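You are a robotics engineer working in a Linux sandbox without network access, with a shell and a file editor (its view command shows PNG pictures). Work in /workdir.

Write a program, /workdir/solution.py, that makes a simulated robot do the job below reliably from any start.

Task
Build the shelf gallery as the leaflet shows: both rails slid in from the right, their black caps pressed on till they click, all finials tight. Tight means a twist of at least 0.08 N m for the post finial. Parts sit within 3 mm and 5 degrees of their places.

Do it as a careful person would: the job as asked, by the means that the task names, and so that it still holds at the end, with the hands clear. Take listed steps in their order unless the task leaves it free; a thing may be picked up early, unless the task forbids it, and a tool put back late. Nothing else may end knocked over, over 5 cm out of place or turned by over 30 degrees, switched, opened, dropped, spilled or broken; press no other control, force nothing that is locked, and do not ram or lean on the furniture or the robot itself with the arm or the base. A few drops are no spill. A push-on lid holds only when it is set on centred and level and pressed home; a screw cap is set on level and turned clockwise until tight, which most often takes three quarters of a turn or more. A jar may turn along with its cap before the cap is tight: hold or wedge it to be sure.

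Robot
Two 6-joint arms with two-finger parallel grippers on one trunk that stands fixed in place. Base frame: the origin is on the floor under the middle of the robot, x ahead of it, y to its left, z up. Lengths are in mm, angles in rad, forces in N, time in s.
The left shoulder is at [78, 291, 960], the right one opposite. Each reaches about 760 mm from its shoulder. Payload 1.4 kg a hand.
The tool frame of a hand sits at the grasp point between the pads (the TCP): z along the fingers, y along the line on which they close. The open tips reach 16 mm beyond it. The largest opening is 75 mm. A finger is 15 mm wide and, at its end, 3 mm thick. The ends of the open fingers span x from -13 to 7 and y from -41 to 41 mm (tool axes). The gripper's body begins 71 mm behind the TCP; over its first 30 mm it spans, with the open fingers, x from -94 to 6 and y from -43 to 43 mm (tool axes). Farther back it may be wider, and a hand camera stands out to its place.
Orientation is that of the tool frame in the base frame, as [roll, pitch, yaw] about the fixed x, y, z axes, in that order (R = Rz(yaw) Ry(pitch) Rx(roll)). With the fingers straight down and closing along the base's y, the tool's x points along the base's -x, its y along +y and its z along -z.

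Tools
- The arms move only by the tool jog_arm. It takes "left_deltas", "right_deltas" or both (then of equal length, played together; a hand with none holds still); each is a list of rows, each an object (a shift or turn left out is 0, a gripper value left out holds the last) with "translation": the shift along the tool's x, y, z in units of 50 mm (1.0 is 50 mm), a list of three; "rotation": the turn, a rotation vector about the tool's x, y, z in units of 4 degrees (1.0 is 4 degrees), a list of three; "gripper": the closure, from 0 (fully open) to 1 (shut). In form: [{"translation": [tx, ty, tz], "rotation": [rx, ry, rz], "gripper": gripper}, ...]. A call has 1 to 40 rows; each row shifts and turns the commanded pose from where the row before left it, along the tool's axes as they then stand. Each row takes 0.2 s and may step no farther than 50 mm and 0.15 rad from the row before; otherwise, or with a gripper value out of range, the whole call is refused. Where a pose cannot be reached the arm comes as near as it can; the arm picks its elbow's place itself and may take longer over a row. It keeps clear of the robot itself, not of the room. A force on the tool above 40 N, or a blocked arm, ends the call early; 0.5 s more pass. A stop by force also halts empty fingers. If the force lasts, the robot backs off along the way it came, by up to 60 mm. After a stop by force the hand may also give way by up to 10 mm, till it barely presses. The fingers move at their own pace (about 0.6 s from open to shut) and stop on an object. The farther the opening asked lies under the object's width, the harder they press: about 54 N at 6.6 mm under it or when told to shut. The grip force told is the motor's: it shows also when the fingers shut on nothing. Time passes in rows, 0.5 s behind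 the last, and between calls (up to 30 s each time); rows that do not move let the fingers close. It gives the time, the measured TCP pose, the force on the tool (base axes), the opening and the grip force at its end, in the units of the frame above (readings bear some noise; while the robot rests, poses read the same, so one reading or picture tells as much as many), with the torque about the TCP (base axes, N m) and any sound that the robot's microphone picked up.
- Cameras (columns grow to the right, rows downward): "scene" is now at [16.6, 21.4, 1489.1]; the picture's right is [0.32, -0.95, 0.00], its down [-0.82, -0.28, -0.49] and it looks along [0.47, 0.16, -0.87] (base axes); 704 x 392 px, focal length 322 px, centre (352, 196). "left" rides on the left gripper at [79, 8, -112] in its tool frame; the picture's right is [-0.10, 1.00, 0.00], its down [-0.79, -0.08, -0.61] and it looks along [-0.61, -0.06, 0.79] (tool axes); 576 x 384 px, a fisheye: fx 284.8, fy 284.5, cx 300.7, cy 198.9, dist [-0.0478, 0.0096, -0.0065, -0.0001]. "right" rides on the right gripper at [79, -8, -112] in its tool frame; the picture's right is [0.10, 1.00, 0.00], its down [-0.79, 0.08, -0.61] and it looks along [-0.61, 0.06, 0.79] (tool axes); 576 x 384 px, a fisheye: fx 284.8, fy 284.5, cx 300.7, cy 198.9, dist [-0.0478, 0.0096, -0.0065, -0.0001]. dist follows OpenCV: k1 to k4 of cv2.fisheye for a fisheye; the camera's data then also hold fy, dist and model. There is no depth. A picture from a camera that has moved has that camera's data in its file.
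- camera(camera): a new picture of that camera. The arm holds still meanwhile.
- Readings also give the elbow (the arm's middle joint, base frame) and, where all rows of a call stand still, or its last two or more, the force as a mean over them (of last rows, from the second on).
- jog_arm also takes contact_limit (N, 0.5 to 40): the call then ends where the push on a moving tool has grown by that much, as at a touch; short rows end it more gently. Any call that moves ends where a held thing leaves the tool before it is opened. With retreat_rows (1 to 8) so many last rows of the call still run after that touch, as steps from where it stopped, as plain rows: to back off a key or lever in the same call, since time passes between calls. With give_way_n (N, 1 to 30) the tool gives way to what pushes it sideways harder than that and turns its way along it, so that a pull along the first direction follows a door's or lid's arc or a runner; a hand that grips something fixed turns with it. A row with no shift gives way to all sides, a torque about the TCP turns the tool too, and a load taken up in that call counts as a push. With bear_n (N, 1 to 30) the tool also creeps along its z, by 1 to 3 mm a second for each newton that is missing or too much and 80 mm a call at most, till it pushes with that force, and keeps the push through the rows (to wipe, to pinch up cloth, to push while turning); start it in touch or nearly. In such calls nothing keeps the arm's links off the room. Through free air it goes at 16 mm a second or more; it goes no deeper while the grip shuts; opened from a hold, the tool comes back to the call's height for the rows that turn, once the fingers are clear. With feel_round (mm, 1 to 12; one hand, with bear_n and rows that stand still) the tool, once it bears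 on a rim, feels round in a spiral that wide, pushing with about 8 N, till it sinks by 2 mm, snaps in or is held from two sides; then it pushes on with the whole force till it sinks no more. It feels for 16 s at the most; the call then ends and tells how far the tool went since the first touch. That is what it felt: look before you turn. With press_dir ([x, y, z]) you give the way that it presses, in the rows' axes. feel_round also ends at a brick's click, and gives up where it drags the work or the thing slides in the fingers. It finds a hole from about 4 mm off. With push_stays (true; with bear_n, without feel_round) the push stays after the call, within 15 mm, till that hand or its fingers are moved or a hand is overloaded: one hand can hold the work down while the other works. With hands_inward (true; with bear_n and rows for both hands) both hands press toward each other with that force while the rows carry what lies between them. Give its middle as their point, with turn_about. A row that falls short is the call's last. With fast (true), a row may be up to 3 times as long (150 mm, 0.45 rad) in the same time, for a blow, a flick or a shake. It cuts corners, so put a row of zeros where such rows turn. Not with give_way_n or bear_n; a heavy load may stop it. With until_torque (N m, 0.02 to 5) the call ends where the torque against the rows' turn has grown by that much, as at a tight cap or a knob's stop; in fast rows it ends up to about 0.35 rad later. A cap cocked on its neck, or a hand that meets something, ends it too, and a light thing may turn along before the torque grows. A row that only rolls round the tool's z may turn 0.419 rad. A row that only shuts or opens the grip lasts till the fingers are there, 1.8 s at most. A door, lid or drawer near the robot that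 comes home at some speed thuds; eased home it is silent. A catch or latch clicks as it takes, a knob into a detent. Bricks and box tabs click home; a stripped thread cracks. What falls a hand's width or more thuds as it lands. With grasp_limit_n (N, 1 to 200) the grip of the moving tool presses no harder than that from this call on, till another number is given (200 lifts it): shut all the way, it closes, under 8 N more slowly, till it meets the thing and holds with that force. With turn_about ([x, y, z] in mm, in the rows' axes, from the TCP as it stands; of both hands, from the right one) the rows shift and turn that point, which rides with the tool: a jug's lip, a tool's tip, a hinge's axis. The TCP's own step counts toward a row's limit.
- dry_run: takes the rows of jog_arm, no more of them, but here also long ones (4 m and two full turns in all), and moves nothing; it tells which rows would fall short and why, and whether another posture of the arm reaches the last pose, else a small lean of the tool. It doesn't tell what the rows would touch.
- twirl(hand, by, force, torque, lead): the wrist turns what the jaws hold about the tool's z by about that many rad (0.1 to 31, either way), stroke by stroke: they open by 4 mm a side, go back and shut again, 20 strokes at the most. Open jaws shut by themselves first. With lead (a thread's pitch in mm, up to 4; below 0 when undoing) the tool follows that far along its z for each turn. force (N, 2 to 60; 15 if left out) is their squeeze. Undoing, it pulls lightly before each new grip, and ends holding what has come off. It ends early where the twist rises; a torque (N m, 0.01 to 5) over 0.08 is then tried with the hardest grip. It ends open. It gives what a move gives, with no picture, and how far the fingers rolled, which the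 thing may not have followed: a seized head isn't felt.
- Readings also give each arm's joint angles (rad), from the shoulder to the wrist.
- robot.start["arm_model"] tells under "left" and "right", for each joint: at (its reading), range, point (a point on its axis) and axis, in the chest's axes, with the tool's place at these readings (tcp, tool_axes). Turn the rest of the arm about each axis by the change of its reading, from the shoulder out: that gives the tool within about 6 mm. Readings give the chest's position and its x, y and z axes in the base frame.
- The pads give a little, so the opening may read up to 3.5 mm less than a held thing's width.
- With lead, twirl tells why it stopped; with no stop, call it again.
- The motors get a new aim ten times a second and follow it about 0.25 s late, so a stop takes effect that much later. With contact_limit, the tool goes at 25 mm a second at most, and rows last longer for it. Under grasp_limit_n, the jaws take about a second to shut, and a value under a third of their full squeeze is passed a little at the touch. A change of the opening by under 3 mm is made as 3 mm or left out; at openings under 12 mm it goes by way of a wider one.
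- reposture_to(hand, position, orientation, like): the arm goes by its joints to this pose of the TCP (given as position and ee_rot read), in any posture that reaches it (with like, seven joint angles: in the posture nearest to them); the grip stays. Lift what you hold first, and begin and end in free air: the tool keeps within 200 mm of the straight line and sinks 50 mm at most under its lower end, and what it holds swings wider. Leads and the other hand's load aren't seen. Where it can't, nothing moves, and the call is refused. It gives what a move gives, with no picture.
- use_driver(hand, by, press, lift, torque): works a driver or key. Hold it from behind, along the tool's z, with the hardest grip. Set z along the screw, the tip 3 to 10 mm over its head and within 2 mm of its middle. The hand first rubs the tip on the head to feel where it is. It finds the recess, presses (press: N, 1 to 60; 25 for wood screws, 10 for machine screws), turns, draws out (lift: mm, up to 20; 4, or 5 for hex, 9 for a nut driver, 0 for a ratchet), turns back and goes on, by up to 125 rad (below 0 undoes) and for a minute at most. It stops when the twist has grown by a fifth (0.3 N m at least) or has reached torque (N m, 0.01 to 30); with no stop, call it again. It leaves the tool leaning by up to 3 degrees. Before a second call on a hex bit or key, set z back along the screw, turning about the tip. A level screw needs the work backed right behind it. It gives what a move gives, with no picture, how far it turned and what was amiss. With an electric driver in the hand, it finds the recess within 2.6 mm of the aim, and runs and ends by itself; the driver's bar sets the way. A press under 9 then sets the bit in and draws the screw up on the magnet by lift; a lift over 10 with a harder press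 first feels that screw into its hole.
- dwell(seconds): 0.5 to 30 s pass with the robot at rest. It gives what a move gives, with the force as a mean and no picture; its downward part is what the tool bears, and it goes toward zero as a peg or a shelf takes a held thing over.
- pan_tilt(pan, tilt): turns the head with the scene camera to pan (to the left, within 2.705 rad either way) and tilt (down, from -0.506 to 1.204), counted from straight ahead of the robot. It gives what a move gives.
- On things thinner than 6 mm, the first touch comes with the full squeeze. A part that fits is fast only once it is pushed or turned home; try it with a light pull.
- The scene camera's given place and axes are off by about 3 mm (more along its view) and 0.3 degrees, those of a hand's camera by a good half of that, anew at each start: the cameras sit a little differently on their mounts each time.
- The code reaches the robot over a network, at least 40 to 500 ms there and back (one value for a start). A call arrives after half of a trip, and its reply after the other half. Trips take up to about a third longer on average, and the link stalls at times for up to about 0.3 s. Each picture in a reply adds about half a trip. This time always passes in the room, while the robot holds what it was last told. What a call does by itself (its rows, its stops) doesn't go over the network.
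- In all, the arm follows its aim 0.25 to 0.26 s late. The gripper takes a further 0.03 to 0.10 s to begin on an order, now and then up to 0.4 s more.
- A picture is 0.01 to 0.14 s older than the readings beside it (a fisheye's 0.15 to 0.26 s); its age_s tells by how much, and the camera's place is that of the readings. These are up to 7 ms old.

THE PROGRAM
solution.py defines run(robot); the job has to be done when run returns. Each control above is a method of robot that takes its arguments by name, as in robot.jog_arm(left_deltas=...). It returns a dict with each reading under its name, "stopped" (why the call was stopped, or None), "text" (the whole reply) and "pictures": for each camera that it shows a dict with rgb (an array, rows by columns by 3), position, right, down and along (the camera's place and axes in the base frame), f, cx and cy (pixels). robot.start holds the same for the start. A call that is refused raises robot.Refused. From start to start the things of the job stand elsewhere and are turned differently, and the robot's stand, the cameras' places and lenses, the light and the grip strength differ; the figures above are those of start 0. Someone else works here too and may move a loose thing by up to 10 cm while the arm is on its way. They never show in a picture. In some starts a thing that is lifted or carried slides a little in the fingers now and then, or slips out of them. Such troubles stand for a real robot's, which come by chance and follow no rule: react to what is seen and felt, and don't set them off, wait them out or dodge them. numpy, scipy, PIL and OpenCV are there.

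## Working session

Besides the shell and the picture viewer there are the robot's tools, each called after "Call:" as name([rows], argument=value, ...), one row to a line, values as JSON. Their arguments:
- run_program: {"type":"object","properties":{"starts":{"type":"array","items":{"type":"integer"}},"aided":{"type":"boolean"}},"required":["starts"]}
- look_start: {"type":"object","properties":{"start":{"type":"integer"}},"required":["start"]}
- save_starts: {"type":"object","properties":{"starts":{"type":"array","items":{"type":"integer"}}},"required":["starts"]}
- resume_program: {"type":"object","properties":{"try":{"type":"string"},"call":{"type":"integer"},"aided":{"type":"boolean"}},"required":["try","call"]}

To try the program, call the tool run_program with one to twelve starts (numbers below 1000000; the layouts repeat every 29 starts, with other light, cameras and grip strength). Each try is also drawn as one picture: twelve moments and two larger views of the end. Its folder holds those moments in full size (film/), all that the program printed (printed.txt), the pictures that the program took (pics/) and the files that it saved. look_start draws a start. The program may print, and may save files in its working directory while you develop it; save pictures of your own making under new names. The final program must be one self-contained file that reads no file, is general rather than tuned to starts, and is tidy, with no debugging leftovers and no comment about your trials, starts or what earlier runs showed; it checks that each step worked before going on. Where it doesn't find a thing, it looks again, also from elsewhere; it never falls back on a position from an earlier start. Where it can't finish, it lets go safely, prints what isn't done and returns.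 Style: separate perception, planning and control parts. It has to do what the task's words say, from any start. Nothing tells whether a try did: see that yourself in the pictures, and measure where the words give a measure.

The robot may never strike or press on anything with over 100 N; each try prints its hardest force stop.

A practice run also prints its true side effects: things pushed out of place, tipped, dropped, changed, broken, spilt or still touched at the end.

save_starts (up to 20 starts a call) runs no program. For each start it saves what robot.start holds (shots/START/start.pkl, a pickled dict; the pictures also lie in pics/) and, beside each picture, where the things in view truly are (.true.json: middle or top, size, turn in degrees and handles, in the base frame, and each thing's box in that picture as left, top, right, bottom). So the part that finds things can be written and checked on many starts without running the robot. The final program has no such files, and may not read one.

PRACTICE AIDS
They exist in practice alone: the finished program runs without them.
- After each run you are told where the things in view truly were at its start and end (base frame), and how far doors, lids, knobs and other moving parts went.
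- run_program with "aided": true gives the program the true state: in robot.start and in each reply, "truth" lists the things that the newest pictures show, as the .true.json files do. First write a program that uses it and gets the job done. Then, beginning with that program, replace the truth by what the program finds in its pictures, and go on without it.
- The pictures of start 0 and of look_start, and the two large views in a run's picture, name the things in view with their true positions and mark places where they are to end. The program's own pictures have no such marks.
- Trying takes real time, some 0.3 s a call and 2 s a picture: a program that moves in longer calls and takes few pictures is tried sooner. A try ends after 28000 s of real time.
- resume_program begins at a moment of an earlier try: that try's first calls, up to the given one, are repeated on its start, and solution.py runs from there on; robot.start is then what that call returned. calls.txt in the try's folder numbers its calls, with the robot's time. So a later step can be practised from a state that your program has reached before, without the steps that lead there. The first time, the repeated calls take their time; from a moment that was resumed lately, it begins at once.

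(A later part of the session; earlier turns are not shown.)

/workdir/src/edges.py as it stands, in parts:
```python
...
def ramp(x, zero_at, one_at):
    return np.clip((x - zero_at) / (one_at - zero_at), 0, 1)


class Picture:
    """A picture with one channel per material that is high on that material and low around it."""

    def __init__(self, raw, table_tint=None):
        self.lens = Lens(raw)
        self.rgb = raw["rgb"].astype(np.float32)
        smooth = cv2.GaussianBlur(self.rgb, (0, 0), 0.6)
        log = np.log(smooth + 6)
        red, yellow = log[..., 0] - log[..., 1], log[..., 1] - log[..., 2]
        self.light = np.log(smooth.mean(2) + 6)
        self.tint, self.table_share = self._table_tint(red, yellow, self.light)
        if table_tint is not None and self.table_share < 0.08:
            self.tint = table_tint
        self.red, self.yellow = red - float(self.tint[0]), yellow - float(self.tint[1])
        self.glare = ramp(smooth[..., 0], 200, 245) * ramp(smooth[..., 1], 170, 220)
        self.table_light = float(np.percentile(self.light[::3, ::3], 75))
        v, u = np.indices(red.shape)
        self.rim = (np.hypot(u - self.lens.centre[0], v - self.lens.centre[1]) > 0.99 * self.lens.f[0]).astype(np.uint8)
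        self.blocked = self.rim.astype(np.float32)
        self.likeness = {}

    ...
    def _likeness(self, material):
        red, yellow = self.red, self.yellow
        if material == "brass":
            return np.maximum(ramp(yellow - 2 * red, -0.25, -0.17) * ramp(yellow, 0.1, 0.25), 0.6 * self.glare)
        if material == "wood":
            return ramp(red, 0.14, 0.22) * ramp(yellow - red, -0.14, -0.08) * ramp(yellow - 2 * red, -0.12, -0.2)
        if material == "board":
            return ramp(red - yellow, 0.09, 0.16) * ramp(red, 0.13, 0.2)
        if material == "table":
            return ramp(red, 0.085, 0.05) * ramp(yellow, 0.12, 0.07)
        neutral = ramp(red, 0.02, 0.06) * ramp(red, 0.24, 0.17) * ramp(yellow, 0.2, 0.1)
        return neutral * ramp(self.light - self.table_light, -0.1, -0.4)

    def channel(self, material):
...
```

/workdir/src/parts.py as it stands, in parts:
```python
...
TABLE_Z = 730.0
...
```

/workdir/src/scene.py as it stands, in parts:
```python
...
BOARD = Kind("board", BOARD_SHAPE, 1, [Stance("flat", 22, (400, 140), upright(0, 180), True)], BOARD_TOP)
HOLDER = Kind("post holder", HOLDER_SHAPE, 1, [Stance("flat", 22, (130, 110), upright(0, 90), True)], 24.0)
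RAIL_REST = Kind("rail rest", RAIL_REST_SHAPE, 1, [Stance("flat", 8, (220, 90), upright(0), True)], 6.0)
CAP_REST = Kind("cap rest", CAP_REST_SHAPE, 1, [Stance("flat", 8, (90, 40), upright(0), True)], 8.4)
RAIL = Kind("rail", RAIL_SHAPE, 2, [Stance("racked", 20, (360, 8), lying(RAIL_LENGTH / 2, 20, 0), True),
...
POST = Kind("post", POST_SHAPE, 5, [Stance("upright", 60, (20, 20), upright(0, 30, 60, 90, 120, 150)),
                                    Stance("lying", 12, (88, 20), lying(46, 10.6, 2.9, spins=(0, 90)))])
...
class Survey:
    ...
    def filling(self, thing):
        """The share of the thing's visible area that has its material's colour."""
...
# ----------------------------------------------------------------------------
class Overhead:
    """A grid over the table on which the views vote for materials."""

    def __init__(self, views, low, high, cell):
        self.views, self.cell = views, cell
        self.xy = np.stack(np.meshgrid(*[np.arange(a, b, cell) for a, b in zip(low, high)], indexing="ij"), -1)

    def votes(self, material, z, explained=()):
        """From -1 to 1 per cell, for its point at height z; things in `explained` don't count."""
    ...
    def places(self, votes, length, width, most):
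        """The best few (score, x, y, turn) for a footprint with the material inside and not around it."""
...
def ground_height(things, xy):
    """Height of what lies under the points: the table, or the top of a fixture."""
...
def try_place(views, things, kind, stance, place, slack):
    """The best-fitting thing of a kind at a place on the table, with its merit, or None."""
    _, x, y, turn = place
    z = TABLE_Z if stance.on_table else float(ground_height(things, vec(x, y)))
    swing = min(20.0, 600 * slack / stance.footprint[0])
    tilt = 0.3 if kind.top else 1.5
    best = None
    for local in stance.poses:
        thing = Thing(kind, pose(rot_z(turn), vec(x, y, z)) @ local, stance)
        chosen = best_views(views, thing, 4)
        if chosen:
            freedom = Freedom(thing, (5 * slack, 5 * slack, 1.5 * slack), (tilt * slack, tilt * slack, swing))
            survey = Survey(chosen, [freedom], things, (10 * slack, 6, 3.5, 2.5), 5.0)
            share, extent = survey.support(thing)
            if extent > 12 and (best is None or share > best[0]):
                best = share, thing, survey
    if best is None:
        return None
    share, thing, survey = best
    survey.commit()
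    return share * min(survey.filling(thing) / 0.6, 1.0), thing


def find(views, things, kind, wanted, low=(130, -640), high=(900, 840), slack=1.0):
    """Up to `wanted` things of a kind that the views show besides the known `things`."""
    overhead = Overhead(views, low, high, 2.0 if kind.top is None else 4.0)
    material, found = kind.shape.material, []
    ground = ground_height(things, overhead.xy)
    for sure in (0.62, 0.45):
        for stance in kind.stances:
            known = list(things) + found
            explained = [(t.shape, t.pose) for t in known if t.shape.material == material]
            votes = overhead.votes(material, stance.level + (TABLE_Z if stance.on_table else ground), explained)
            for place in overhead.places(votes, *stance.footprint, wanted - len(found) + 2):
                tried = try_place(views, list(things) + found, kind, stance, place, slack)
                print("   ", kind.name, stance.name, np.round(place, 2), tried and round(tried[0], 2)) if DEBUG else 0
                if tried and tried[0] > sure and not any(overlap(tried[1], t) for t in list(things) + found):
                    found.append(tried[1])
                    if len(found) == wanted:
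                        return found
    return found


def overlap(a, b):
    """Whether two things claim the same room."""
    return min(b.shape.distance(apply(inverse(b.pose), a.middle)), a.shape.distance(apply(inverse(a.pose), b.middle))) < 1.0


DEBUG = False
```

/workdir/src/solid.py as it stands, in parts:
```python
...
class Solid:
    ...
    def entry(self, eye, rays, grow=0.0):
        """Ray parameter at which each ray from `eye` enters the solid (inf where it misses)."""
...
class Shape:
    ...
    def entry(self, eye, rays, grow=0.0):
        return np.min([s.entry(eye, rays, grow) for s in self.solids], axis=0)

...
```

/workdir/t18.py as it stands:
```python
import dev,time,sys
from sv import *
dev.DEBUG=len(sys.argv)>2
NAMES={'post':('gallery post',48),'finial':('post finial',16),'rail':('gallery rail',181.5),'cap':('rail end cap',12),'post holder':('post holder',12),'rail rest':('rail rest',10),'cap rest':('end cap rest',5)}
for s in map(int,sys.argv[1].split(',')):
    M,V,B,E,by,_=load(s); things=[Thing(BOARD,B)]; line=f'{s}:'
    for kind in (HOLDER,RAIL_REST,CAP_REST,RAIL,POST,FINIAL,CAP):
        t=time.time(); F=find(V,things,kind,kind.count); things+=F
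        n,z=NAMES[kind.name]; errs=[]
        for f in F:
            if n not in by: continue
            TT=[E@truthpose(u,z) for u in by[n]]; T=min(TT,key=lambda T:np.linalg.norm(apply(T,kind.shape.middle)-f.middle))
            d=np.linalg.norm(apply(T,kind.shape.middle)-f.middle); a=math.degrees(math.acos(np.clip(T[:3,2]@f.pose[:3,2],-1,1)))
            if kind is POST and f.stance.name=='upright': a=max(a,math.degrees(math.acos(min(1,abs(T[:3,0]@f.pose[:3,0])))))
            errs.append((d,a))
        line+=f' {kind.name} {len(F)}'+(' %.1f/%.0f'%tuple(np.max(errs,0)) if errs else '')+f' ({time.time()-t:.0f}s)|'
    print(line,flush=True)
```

View /workdir/v/a.png

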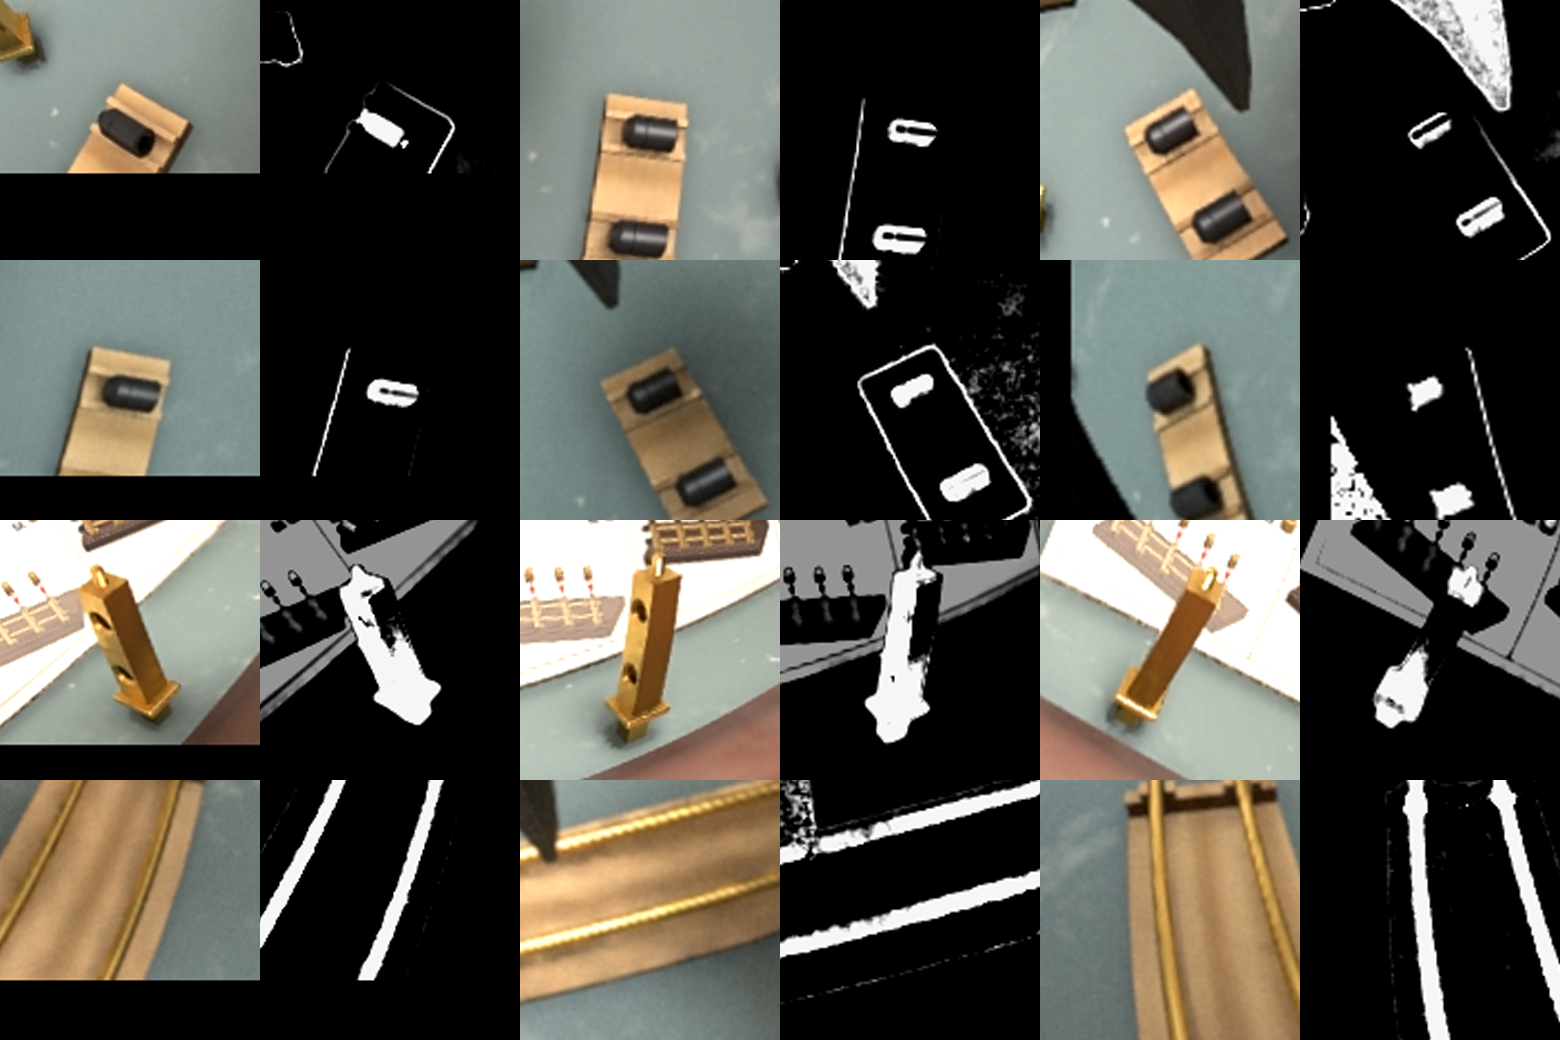

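```bash
cd /workdir && python - <<'EOF'
s=open('src/edges.py').read()
s=s.replace('''        self.glare = ramp(smooth[..., 0], 200, 245) * ramp(smooth[..., 1], 170, 220)
        self.table_light = float(np.percentile(self.light[::3, ::3], 75))
''','''        self.brass = np.maximum(ramp(self.yellow - 2 * self.red, -0.25, -0.17) * ramp(self.yellow, 0.1, 0.25),
                                ramp(self.yellow, 0.5, 0.6))
        self.glare = ramp(smooth[..., 0], 200, 245) * ramp(smooth[..., 1], 170, 220) * closed(self.brass, 21)
''')
s=s.replace("return np.maximum(ramp(yellow - 2 * red, -0.25, -0.17) * ramp(yellow, 0.1, 0.25), 0.6 * self.glare)","return np.maximum(self.brass, self.glare)")
s=s.replace('''        neutral = ramp(red, 0.02, 0.06) * ramp(red, 0.24, 0.17) * ramp(yellow, 0.2, 0.1)
        return neutral * ramp(self.light - self.table_light, -0.1, -0.4)
''','''        dark = ramp(closed(self.light, 45) - self.light, 0.25, 0.55)
        return closed(dark * ramp(red, 0.02, 0.06) * ramp(red + yellow, 0.65, 0.45), 7)
''')
s=s.replace('''class Picture:''','''def closed(image, size):
    """The image with dips narrower than `size` pixels filled."""
    return cv2.morphologyEx(image, cv2.MORPH_CLOSE, np.ones((size, size), np.uint8))


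class Picture:''')
open('src/edges.py','w').write(s)
s=open('src/scene.py').read()
i=s.index('def find(views'); j=s.index('def overlap')
s=s[:i]+'''def find(views, things, kind, wanted, area, slack=1.0):
    """Up to `wanted` things of a kind that the views show in an area (two corners), besides the known `things`."""
    overhead = Overhead(views, *area, 2.0 if kind.top is None else 4.0)
    material, tried = kind.shape.material, []
    ground = ground_height(things, overhead.xy)

    def best(least):
        chosen = []
        for merit, thing in sorted(tried, key=lambda entry: -entry[0]):
            if merit > least and not any(overlap(thing, other) for other in list(things) + chosen):
                chosen.append(thing)
        return chosen[:wanted]

    for stance in kind.stances:
        explained = [(t.shape, t.pose) for t in list(things) + best(SURE) if t.shape.material == material]
        votes = overhead.votes(material, stance.level + (TABLE_Z if stance.on_table else ground), explained)
        for place in overhead.places(votes, *stance.footprint, wanted - len(best(SURE)) + 3):
            tried += try_place(views, list(things) + best(SURE), kind, stance, place, slack)
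            print("   ", kind.name, stance.name, np.round(place, 2), tried and round(tried[-1][0], 2)) if DEBUG else 0
            if len(best(SURE)) == wanted:
                return best(SURE)
    return best(LIKELY)


def table_area(views):
    """Two corners of the table top: the largest patch of its colour."""
    overhead = Overhead(views, (100, -800), (1100, 1000), 8.0)
    votes = cv2.blur(overhead.votes("table", TABLE_Z), (3, 3))
    _, labels, stats, _ = cv2.connectedComponentsWithStats((votes > -0.2).astype(np.uint8) & (votes != 0))
    xy = overhead.xy[labels == 1 + stats[1:, cv2.CC_STAT_AREA].argmax()]
    return np.percentile(xy, 0.5, axis=0) - 15, np.percentile(xy, 99.5, axis=0) + 15


'''+s[j:]
s=s.replace('''    """The best-fitting thing of a kind at a place on the table, with its merit, or None."""''','''    """The best-fitting thing of a kind at a place on the table, as a list of at most one (merit, thing)."""''')
s=s.replace('''    if best is None:
        return None
''','''    if best is None:
        return []
''').replace("return share * min(survey.filling(thing) / 0.6, 1.0), thing","return [(share * min(survey.filling(thing) / 0.6, 1.0), thing)]")
s=s.replace('''class Overhead:''','''SURE, LIKELY = 0.62, 0.45


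class Overhead:''')
open('src/scene.py','w').write(s)
s=open('t18.py').read()
s=s.replace("line=f'{s}:'","area=table_area(V); line=f'{s}: {np.round(area).ravel()}'").replace("kind,kind.count)","kind,kind.count,area)").replace("if kind is POST and f.stance.name=='upright'","if kind is POST and f.stance.name=='lying': a=0\n            if kind is POST and f.stance.name=='upright'")
open('t18.py','w').write(s)
EOF
(OMP_NUM_THREADS=1 python t18.py 0,3,7,13,16,17 > v/o1 & OMP_NUM_THREADS=1 python t18.py 20,22,23,25,26,28 > v/o2; wait; cat v/o1 v/o2 | sed 's/post holder/H/;s/rail rest/RR/;s/cap rest/CR/')
```

```text
0: [ 293. -511. 1019.  711.] H 1 (0s)| RR 1 (0s)| CR 1 2.5/0 (0s)| rail 2 2.9/1 (2s)| post 5 3.8/2 (2s)| finial 5 4.1/1 (3s)| cap 2 2.6/2 (1s)|
3: [ 173. -511.  907.  703.] H 1 2.5/0 (0s)| RR 1 (0s)| CR 1 (0s)| rail 2 2.8/1 (2s)| post 5 4.7/5 (2s)| finial 5 2.7/1 (3s)| cap 2 3.0/1 (1s)|
7: [ 173. -559.  907.  663.] H 1 (0s)| RR 1 1.3/0 (0s)| CR 1 (0s)| rail 2 2.5/1 (2s)| post 5 4.4/3 (4s)| finial 5 3.6/2 (2s)| cap 2 1.7/0 (1s)|
13: [ 285. -463. 1009.  759.] H 1 (0s)| RR 1 2.2/0 (0s)| CR 1 (0s)| rail 2 1.5/0 (2s)| post 5 3.0/3 (2s)| finial 5 6.3/2 (3s)| cap 2 1.2/2 (1s)|
16: [ 237. -607.  955.  615.] H 1 (0s)| RR 1 (0s)| CR 1 1.6/0 (0s)| rail 2 0.8/0 (3s)| post 5 4.3/5 (2s)| finial 5 5.3/2 (2s)| cap 2 2.0/1 (1s)|
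17: [ 237. -407.  971.  815.] H 1 (0s)| RR 1 (0s)| CR 1 2.2/0 (0s)| rail 2 3.7/0 (4s)| post 5 3.7/2 (4s)| finial 5 4.2/1 (5s)| cap 2 2.8/1 (1s)|
20: [ 229. -455.  963.  759.] H 1 (0s)| RR 1 1.4/0 (0s)| CR 1 (0s)| rail 2 1.4/0 (2s)| post 5 2.1/2 (4s)| finial 5 3.7/4 (3s)| cap 2 1.2/2 (1s)|
22: [ 225. -511.  955.  711.] H 1 (0s)| RR 1 3.9/0 (0s)| CR 1 (0s)| rail 2 3.3/0 (2s)| post 5 4.8/3 (2s)| finial 5 2.0/2 (4s)| cap 2 3.0/0 (1s)|
23: [ 333. -508. 1067.  711.] H 1 (0s)| RR 1 2.5/0 (0s)| CR 1 (0s)| rail 2 1.5/1 (3s)| post 5 4.7/4 (4s)| finial 5 3.2/2 (2s)| cap 2 2.4/1 (1s)|
25: [ 245. -415.  971.  815.] H 1 (0s)| RR 1 (0s)| CR 1 0.9/0 (0s)| rail 2 3.1/1 (4s)| post 5 5.6/4 (3s)| finial 5 5.4/2 (3s)| cap 2 2.0/1 (1s)|
26: [ 237. -463.  963.  759.] H 1 (0s)| RR 1 2.4/0 (0s)| CR 1 (0s)| rail 2 3.9/1 (2s)| post 5 3.6/2 (4s)| finial 5 5.2/2 (3s)| cap 2 3.7/1 (1s)|
28: [ 189. -463.  923.  767.] H 1 (0s)| RR 1 1.2/0 (0s)| CR 1 (0s)| rail 2 1.7/0 (2s)| post 5 2.8/5 (2s)| finial 5 3.7/2 (3s)| cap 2 2.4/0 (1s)|
```

```bash
cd /workdir && ls -la . src x && wc -l src/* && cat build.py
```

```text
.:
total 192
drwxr-xr-x  9 agent agent  4096 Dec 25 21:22 .
drwxr-xr-x 22 root  root   4096 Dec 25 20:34 ..
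-rw-r--r--  1 agent agent   282 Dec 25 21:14 build.py
-rw-r--r--  1 agent agent  2053 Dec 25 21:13 dev.py
-rw-r--r--  1 agent agent  1189 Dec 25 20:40 kin0.py
-rw-r--r--  1 agent agent   885 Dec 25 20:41 kin1.py
-rw-r--r--  1 agent agent   800 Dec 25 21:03 layouts.py
-rw-r--r--  1 agent agent  1054 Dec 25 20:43 mont.py
drwxr-xr-x  2 agent agent  4096 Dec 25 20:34 pics
drwxr-xr-x 22 agent agent  4096 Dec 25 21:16 runs
-rw-r--r--  1 agent agent  3459 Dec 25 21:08 shapefit.py
drwxr-xr-x 31 agent agent  4096 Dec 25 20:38 shots
-rw-r--r--  1 agent agent 39004 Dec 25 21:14 solution.py
drwxr-xr-x  2 agent agent  4096 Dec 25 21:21 src
drwxr-xr-x  3 agent agent  4096 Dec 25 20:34 start0
-rw-r--r--  1 agent agent   641 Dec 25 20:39 stats.py
-rw-r--r--  1 agent agent  1679 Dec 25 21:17 sv.py
-rw-r--r--  1 agent agent   535 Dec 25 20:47 t1.py
-rw-r--r--  1 agent agent  2058 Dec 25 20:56 t10.py
-rw-r--r--  1 agent agent   673 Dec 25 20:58 t11.py
-rw-r--r--  1 agent agent  1670 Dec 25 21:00 t12.py
-rw-r--r--  1 agent agent  2408 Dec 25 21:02 t13.py
-rw-r--r--  1 agent agent  1718 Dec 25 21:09 t14.py
-rw-r--r--  1 agent agent  1213 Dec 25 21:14 t15.py
-rw-r--r--  1 agent agent  1702 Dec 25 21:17 t16.py
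-rw-r--r--  1 agent agent  1059 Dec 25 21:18 t17.py
-rw-r--r--  1 agent agent  1275 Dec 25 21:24 t18.py
-rw-r--r--  1 agent agent   778 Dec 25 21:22 t19.py
-rw-r--r--  1 agent agent   663 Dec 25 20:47 t2.py
-rw-r--r--  1 agent agent   813 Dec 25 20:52 t3.py
-rw-r--r--  1 agent agent  1195 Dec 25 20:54 t4.py
-rw-r--r--  1 agent agent  1128 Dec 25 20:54 t5.py
-rw-r--r--  1 agent agent  1530 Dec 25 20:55 t6.py
-rw-r--r--  1 agent agent   541 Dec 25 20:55 t7.py
-rw-r--r--  1 agent agent  1217 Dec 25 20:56 t8.py
-rw-r--r--  1 agent agent   502 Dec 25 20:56 t9.py
drwxr-xr-x  2 agent agent  4096 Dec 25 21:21 v
drwxr-xr-x  2 agent agent  4096 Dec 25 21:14 x

src:
total 84
drwxr-xr-x 2 agent agent  4096 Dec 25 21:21 .
drwxr-xr-x 9 agent agent  4096 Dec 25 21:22 ..
-rw-r--r-- 1 agent agent    42 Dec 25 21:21 ORDER
-rw-r--r-- 1 agent agent  4514 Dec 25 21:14 arm.py
-rw-r--r-- 1 agent agent  6107 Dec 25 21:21 calib.py
-rw-r--r-- 1 agent agent  1670 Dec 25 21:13 cam.py
-rw-r--r-- 1 agent agent 10522 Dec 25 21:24 edges.py
-rw-r--r-- 1 agent agent  5974 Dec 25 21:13 kin.py
-rw-r--r-- 1 agent agent  4144 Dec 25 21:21 parts.py
-rw-r--r-- 1 agent agent 14078 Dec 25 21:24 scene.py
-rw-r--r-- 1 agent agent  7214 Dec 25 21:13 solid.py

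x:
total 12
drwxr-xr-x 2 agent agent 4096 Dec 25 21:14 .
drwxr-xr-x 9 agent agent 4096 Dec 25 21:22 ..
-rw-r--r-- 1 agent agent 1147 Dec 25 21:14 survey.py
    1 src/ORDER
  102 src/arm.py
  125 src/calib.py
   36 src/cam.py
  207 src/edges.py
  176 src/kin.py
   83 src/parts.py
  281 src/scene.py
  144 src/solid.py
 1155 total
import sys
parts=[open(f'/workdir/src/{f}.py').read() for f in open('/workdir/src/ORDER').read().split()]
parts+=[open(f).read() for f in sys.argv[1:]]
src=''.join(parts); compile(src,'solution.py','exec')
open('/workdir/solution.py','w').write(src); print(src.count('\n'),'lines')
```

```bash
cd /workdir && cat src/kin.py src/cam.py src/solid.py
```

```text
import math
import numpy as np
import cv2
from scipy.spatial import ConvexHull

# ----------------------------------------------------------------------------
# Geometry helpers
# ----------------------------------------------------------------------------
UP = np.array([0.0, 0.0, 1.0])


def vec(*values):
    return np.array(values, float)


def unit(v):
    v = np.asarray(v, float)
    return v / max(np.linalg.norm(v), 1e-12)


def rot_x(a):
    c, s = math.cos(a), math.sin(a)
    return np.array([[1, 0, 0], [0, c, -s], [0, s, c]])


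def rot_y(a):
    c, s = math.cos(a), math.sin(a)
    return np.array([[c, 0, s], [0, 1, 0], [-s, 0, c]])


def rot_z(a):
    c, s = math.cos(a), math.sin(a)
    return np.array([[c, -s, 0], [s, c, 0], [0, 0, 1]])


def rot_exp(v):
    return cv2.Rodrigues(np.asarray(v, float).reshape(3, 1))[0]


def rot_log(R):
    w = vec(R[2, 1] - R[1, 2], R[0, 2] - R[2, 0], R[1, 0] - R[0, 1]) / 2
    s, c = np.linalg.norm(w), (np.trace(R) - 1) / 2
    if s < 1e-6:
        return w if c > 0 else cv2.Rodrigues(np.ascontiguousarray(R))[0].ravel()
    return w / s * math.atan2(s, c)


def pose(R=None, p=None):
    T = np.eye(4)
    if R is not None:
        T[:3, :3] = R
    if p is not None:
        T[:3, 3] = p
    return T


def inverse(T):
    return pose(T[:3, :3].T, -T[:3, :3].T @ T[:3, 3])


def apply(T, points):
    return np.asarray(points, float) @ T[:3, :3].T + T[:3, 3]


def shifted(T, shift):
    return pose(T[:3, :3], T[:3, 3] + shift)


def blend(A, B, t):
    R = A[:3, :3] @ rot_exp(t * rot_log(A[:3, :3].T @ B[:3, :3]))
    return pose(R, (1 - t) * A[:3, 3] + t * B[:3, 3])


def twist(x):
    """Pose for a shift x[:3] and a rotation vector x[3:6]."""
    return pose(rot_exp(x[3:6]), x[:3])


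def untwist(T):
    return np.concatenate([T[:3, 3], rot_log(T[:3, :3])])


def pose_gap(A, B):
    """Distance (mm) and angle (rad) between two poses."""
    return np.linalg.norm(A[:3, 3] - B[:3, 3]), np.linalg.norm(rot_log(A[:3, :3].T @ B[:3, :3]))


def wrap(a, period=2 * math.pi):
    return (a + period / 2) % period - period / 2


def heading(a):
    return vec(math.cos(a), math.sin(a), 0)


def tool_axes(z, y):
    """Orientation with the fingers along z, closing as nearly as possible along y."""
    z = unit(z)
    y = unit(y - z * np.dot(y, z))
    return np.column_stack([np.cross(y, z), y, z])


def tool_down(yaw=0.0, lean=0.0):
    """Fingers down, camera on the side opposite to `yaw`; `lean` swings the tips towards `yaw`."""
    return rot_z(yaw) @ rot_y(-lean) @ np.diag([-1.0, 1.0, -1.0])


# ----------------------------------------------------------------------------
# Arm kinematics (both arms in the right arm's sign convention)
# ----------------------------------------------------------------------------
ARM_BASE = {"left": vec(60, 300, 960), "right": vec(60, -300, 960)}
SHOULDER_OUT, UPPER_ARM, WRIST_DROP = 20.0, 264.0, 74.0
FOREARM = vec(245, 0, 60)
TCP_FROM_WRIST = vec(44, 0, 166.3)
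JOINT_LOW = vec(-2.5, -1.536, 0.035, -1.536, -1.536, -2.059)
JOINT_HIGH = vec(2.5, 2.059, 3.054, 1.536, 1.536, 2.059)
STRETCHED_ELBOW = 0.35


def arm_chain(side, q):
    """Tool pose, a point on each joint's axis, and the axes."""
    R1 = rot_z(q[0])
    shoulder = ARM_BASE[side] + R1[:, 0] * SHOULDER_OUT
    elbow = shoulder + R1 @ rot_y(q[1]) @ vec(0, 0, UPPER_ARM)
    wrist = elbow + R1 @ rot_y(q[1] + q[2] - math.pi / 2) @ FOREARM
    R4 = R1 @ rot_y(q[1] + q[2] + q[3] - math.pi)
    centre = wrist - R4[:, 2] * WRIST_DROP
    R = R4 @ rot_x(-q[4]) @ rot_z(-q[5]) @ np.diag([-1.0, 1.0, -1.0])
    points = np.array([ARM_BASE[side], shoulder, elbow, wrist, centre, centre])
    axes = np.array([UP, R1[:, 1], R1[:, 1], R1[:, 1], -R4[:, 0], R[:, 2]])
    return pose(R, centre + R @ TCP_FROM_WRIST), points, axes


def forward(side, q):
    return arm_chain(side, q)[0]


def jacobian(side, q):
    T, points, axes = arm_chain(side, q)
    return np.vstack([np.cross(axes, T[:3, 3] - points).T, axes.T])


def solve_joints(side, T):
    """Elbow-up joint angles for tool poses (..., 4, 4); NaN where one lies beyond the arm's length."""
    R = T[..., :3, :3]
    centre = T[..., :3, 3] - R @ TCP_FROM_WRIST - ARM_BASE[side]
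    q0 = np.arctan2(centre[..., 1], centre[..., 0])
    c, s = np.cos(q0)[..., None], np.sin(q0)[..., None]
    ahead, across = c * R[..., 0, :] + s * R[..., 1, :], c * R[..., 1, :] - s * R[..., 0, :]
    pitch = np.arctan2(-ahead[..., 2], -R[..., 2, 2])
    q4 = -np.arcsin(np.clip(across[..., 2], -1, 1))
    q5 = np.arctan2(across[..., 0], across[..., 1])
    r = np.hypot(centre[..., 0], centre[..., 1]) + WRIST_DROP * np.sin(pitch) - SHOULDER_OUT
    h = centre[..., 2] + WRIST_DROP * np.cos(pitch)
    fore = math.hypot(FOREARM[0], FOREARM[2])
    cos_bend = (r * r + h * h - UPPER_ARM ** 2 - fore ** 2) / (2 * UPPER_ARM * fore)
    bend = np.arccos(np.where(np.abs(cos_bend) <= 1, cos_bend, np.nan))
    q1 = np.arctan2(r, h) - np.arctan2(fore * np.sin(bend), UPPER_ARM + fore * cos_bend)
    q2 = bend + math.atan2(FOREARM[2], FOREARM[0])
    return np.stack([q0, q1, q2, wrap(pitch + math.pi - q1 - q2), q4, q5], -1)


def joint_margin(q):
    """How far (rad) joint angles lie inside their ranges and off the stretched elbow; -1 for NaN."""
    margin = np.minimum(np.minimum(q - JOINT_LOW, JOINT_HIGH - q).min(-1), (q[..., 2] - STRETCHED_ELBOW) / 2)
    return np.nan_to_num(margin, nan=-1.0)


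def gravity_load(side, q):
    """Torque (N m) that the arm's own weight puts on each joint."""
    T, points, axes = arm_chain(side, q)
    centres = np.array([(points[1] + points[2]) / 2, (points[2] + points[3]) / 2, 0.3 * points[3] + 0.7 * points[4],
                        apply(T, vec(-44, 0, -150)), apply(T, vec(-30, 0, -80))])
    weights = vec(1.3, 0.9, 0.4, 0.4, 0.7) * 9.81e-3
    levers = np.array([weights[max(j - 1, 0):] @ (centres[max(j - 1, 0):] - points[j]) for j in range(6)])
    return levers[:, 0] * axes[:, 1] - levers[:, 1] * axes[:, 0]


# ----------------------------------------------------------------------------
# Perception: camera model
# ----------------------------------------------------------------------------
class Lens:
    """Pinhole or fisheye projection between camera axes (right, down, along) and pixels."""

    def __init__(self, picture):
        self.f = vec(picture["f"], picture.get("fy", picture["f"]))
        self.centre = vec(picture["cx"], picture["cy"]) - 0.5
        self.dist = np.asarray(picture["dist"], float) if picture.get("model") == "fisheye" else None
        self.height, self.width = picture["rgb"].shape[:2]

    def _bend(self, theta):
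        t = theta * theta
        k = self.dist
        return theta * (1 + t * (k[0] + t * (k[1] + t * (k[2] + t * k[3]))))

    def project(self, p):
        if self.dist is None:
            return p[..., :2] / np.maximum(p[..., 2:], 1e-3) * self.f + self.centre
        r = np.maximum(np.hypot(p[..., 0], p[..., 1]), 1e-9)
        theta = np.arctan2(r, p[..., 2])
        radius = self._bend(np.minimum(theta, 1.3)) + np.maximum(theta - 1.3, 0)
        return p[..., :2] * (radius / r)[..., None] * self.f + self.centre

    def rays(self, uv):
        m = (np.asarray(uv, float) - self.centre) / self.f
        if self.dist is None:
            d = np.concatenate([m, np.ones(m.shape[:-1] + (1,))], -1)
            return d / np.linalg.norm(d, axis=-1, keepdims=True)
        r = np.maximum(np.linalg.norm(m, axis=-1), 1e-9)
        table = np.linspace(0, 1.4, 700)
        theta = np.interp(r, self._bend(table), table)
        return np.concatenate([m * (np.sin(theta) / r)[..., None], np.cos(theta)[..., None]], -1)


# ----------------------------------------------------------------------------
# Perception: shapes made of convex solids, and the edges they show to a camera
# ----------------------------------------------------------------------------
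class Solid:
    """Convex hull of some points, with its face planes and edges."""

    def __init__(self, points):
        points = np.asarray(points, float)
        hull = ConvexHull(points)
        self.corners = points[hull.vertices]
        self.planes = hull.equations[np.unique(hull.equations.round(4), axis=0, return_index=True)[1]]
        self.middle = (points.min(0) + points.max(0)) / 2
        self.radius = np.linalg.norm(points - self.middle, axis=1).max()
        normals, edges = hull.equations[:, :3], []
        for i, (simplex, neighbours) in enumerate(zip(hull.simplices, hull.neighbors)):
            for k, j in enumerate(neighbours):
                if j > i and normals[i] @ normals[j] < 0.99999:
                    a, b = np.delete(simplex, k)
                    edges.append((points[a], points[b], normals[i], normals[j]))
        self.edges = np.array(edges)
        self.slices = self._slices(points)

    def _slices(self, points):
        """Corners of short pieces of the solid, each of which a fisheye shows as nearly convex."""
        axis = np.ptp(points, axis=0).argmax()
        a, b = self.edges[:, 0], self.edges[:, 1]
        cuts = np.linspace(points[:, axis].min(), points[:, axis].max(), int(np.ptp(points[:, axis]) / 45) + 2)
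        slices = []
        for low, high in zip(cuts, cuts[1:]):
            inside = (np.maximum(a, b)[:, axis] >= low) & (np.minimum(a, b)[:, axis] <= high)
            run = (b - a)[inside]
            t0, t1 = (np.clip((c - a[inside, axis]) / (run[:, axis] + 1e-9), 0, 1) for c in (low, high))
            steps = np.linspace(0, 1, 4 if len(a) < 40 else 2)[:, None]
            t = np.where(np.abs(run[:, axis]) < 1e-6, steps, t0 + steps * (t1 - t0))
            slices.append(np.unique((a[inside] + t[..., None] * run).reshape(-1, 3).round(3), axis=0))
        return slices

    def entry(self, eye, rays, grow=0.0):
        """Ray parameter at which each ray from `eye` enters the solid (inf where it misses)."""
        out = np.full(len(rays), np.inf)
        to_middle = self.middle - eye
        along = rays @ to_middle / np.linalg.norm(rays, axis=1)
        near = np.flatnonzero(to_middle @ to_middle - along ** 2 < (self.radius + 2 * abs(grow)) ** 2)
        if len(near):
            height = self.planes[:, :3] @ eye + self.planes[:, 3] - grow
            rate = rays[near] @ self.planes[:, :3].T
            t = -height / np.where(np.abs(rate) < 1e-9, 1e-9, rate)
            first = np.where(rate <= -1e-9, t, -np.inf).max(1)
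            last = np.where(rate > -1e-9, t, np.inf).min(1)
            out[near] = np.where((first < last) & (last > 0), first, np.inf)
        return out

    def distance(self, points):
        """Lower bound of the points' distance from the solid; negative inside."""
        return (points @ self.planes[:, :3].T + self.planes[:, 3]).max(-1)


def box(x, y, z):
    return Solid([(a, b, c) for a in x for b in y for c in z])


def square_bar(side, z0, z1):
    return box((-side / 2, side / 2), (-side / 2, side / 2), (z0, z1))


def ring(radius, z, count=24):
    a = (np.arange(count) + 0.5) * 2 * math.pi / count
    return np.column_stack([radius * np.cos(a), radius * np.sin(a), np.full(count, z)])


def turned(*profile, count=24):
    """Solid of revolution about z from (radius, z) pairs."""
    return Solid(np.vstack([ring(r * (1 + 3.3 / count ** 2), z, count) for r, z in profile]))


def ball(radius, z):
    return turned(*[(radius * math.sin(a), z - radius * math.cos(a)) for a in np.linspace(0.15, math.pi - 0.15, 12)])


OUTLINE, CREASE, DARK_MARK, ANY_MARK = range(4)


class Shape:
    """Solids of one material, and marks: closed lines (points, face normal, kind) on their faces."""

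    def __init__(self, material, solids, marks=()):
        self.material, self.solids = material, solids
        self.edges = np.vstack([s.edges for s in solids])
        self.inner = np.vstack([np.tile(s.corners.mean(0), (len(s.edges), 1)) for s in solids])
        self.sharp = np.einsum("ij,ij->i", self.edges[:, 2], self.edges[:, 3]) < 0.5
        self.kinds = np.full(len(self.edges), CREASE)
        for points, normal, kind in marks:
            n = len(points)
            normals = np.tile(normal, (n, 1))
            self.edges = np.vstack([self.edges, np.stack([points, np.roll(points, 1, 0), normals, normals], 1)])
            self.inner = np.vstack([self.inner, np.tile(points.mean(0), (n, 1))])
            self.sharp = np.concatenate([self.sharp, np.ones(n, bool)])
            self.kinds = np.concatenate([self.kinds, np.full(n, kind)])
        self.corners = np.vstack([s.corners for s in solids])
        self.middle = (self.corners.min(0) + self.corners.max(0)) / 2
        self.radius = np.linalg.norm(self.corners - self.middle, axis=1).max()

    def entry(self, eye, rays, grow=0.0):
        return np.min([s.entry(eye, rays, grow) for s in self.solids], axis=0)

    def distance(self, points):
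        return np.min([s.distance(points) for s in self.solids], axis=0)

    def edge_samples(self, eye, spacing):
        """Points, tangents, inward directions, kinds and weights of the edges facing `eye`.

        `spacing` is the angle between samples as the eye sees them."""
        a, b, n1, n2 = (self.edges[:, k] for k in range(4))
        sight = eye - (a + b) / 2
        reach = np.linalg.norm(sight, axis=1)
        f1, f2 = np.einsum("ij,ij->i", sight, n1) / reach, np.einsum("ij,ij->i", sight, n2) / reach
        outline = (f1 > 0) != (f2 > 0)
        keep = np.flatnonzero(outline | (self.sharp & (np.minimum(f1, f2) > 0.12)))
        span = np.linalg.norm(np.cross((b - a)[keep], sight[keep]), axis=1) / reach[keep] ** 2 / spacing
        count = np.clip(np.round(span).astype(int), 1, 120)
        index = np.repeat(keep, count)
        t = (np.arange(len(index)) - np.repeat(np.cumsum(count) - count, count) + 0.5) / np.repeat(count, count)
        tangents = (b - a)[index]
        points = a[index] + t[:, None] * tangents
        kinds = np.where(outline[index], OUTLINE, self.kinds[index])
        weights = np.minimum(np.repeat(span / count, count), 1.0)
        tangents = tangents / np.linalg.norm(tangents, axis=1, keepdims=True)
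        return points, tangents, self.inner[index] - points, kinds, weights


def first_hit(bodies, rays, grow=0.0):
    """Nearest entry of camera rays into any of the (shape, pose in camera axes) bodies, and its index."""
    best, which = np.full(len(rays), np.inf), np.full(len(rays), -1)
    length = np.linalg.norm(rays, axis=1)
    for k, (shape, T) in enumerate(bodies):
        middle = apply(T, shape.middle)
        near = np.flatnonzero(middle @ middle - (rays @ middle / length) ** 2 < (shape.radius + 2 * abs(grow)) ** 2)
        if len(near):
            t = shape.entry(-T[:3, :3].T @ T[:3, 3], rays[near] @ T[:3, :3], grow)
            closer = t < best[near]
            best[near[closer]], which[near[closer]] = t[closer], k
    return best, which
```

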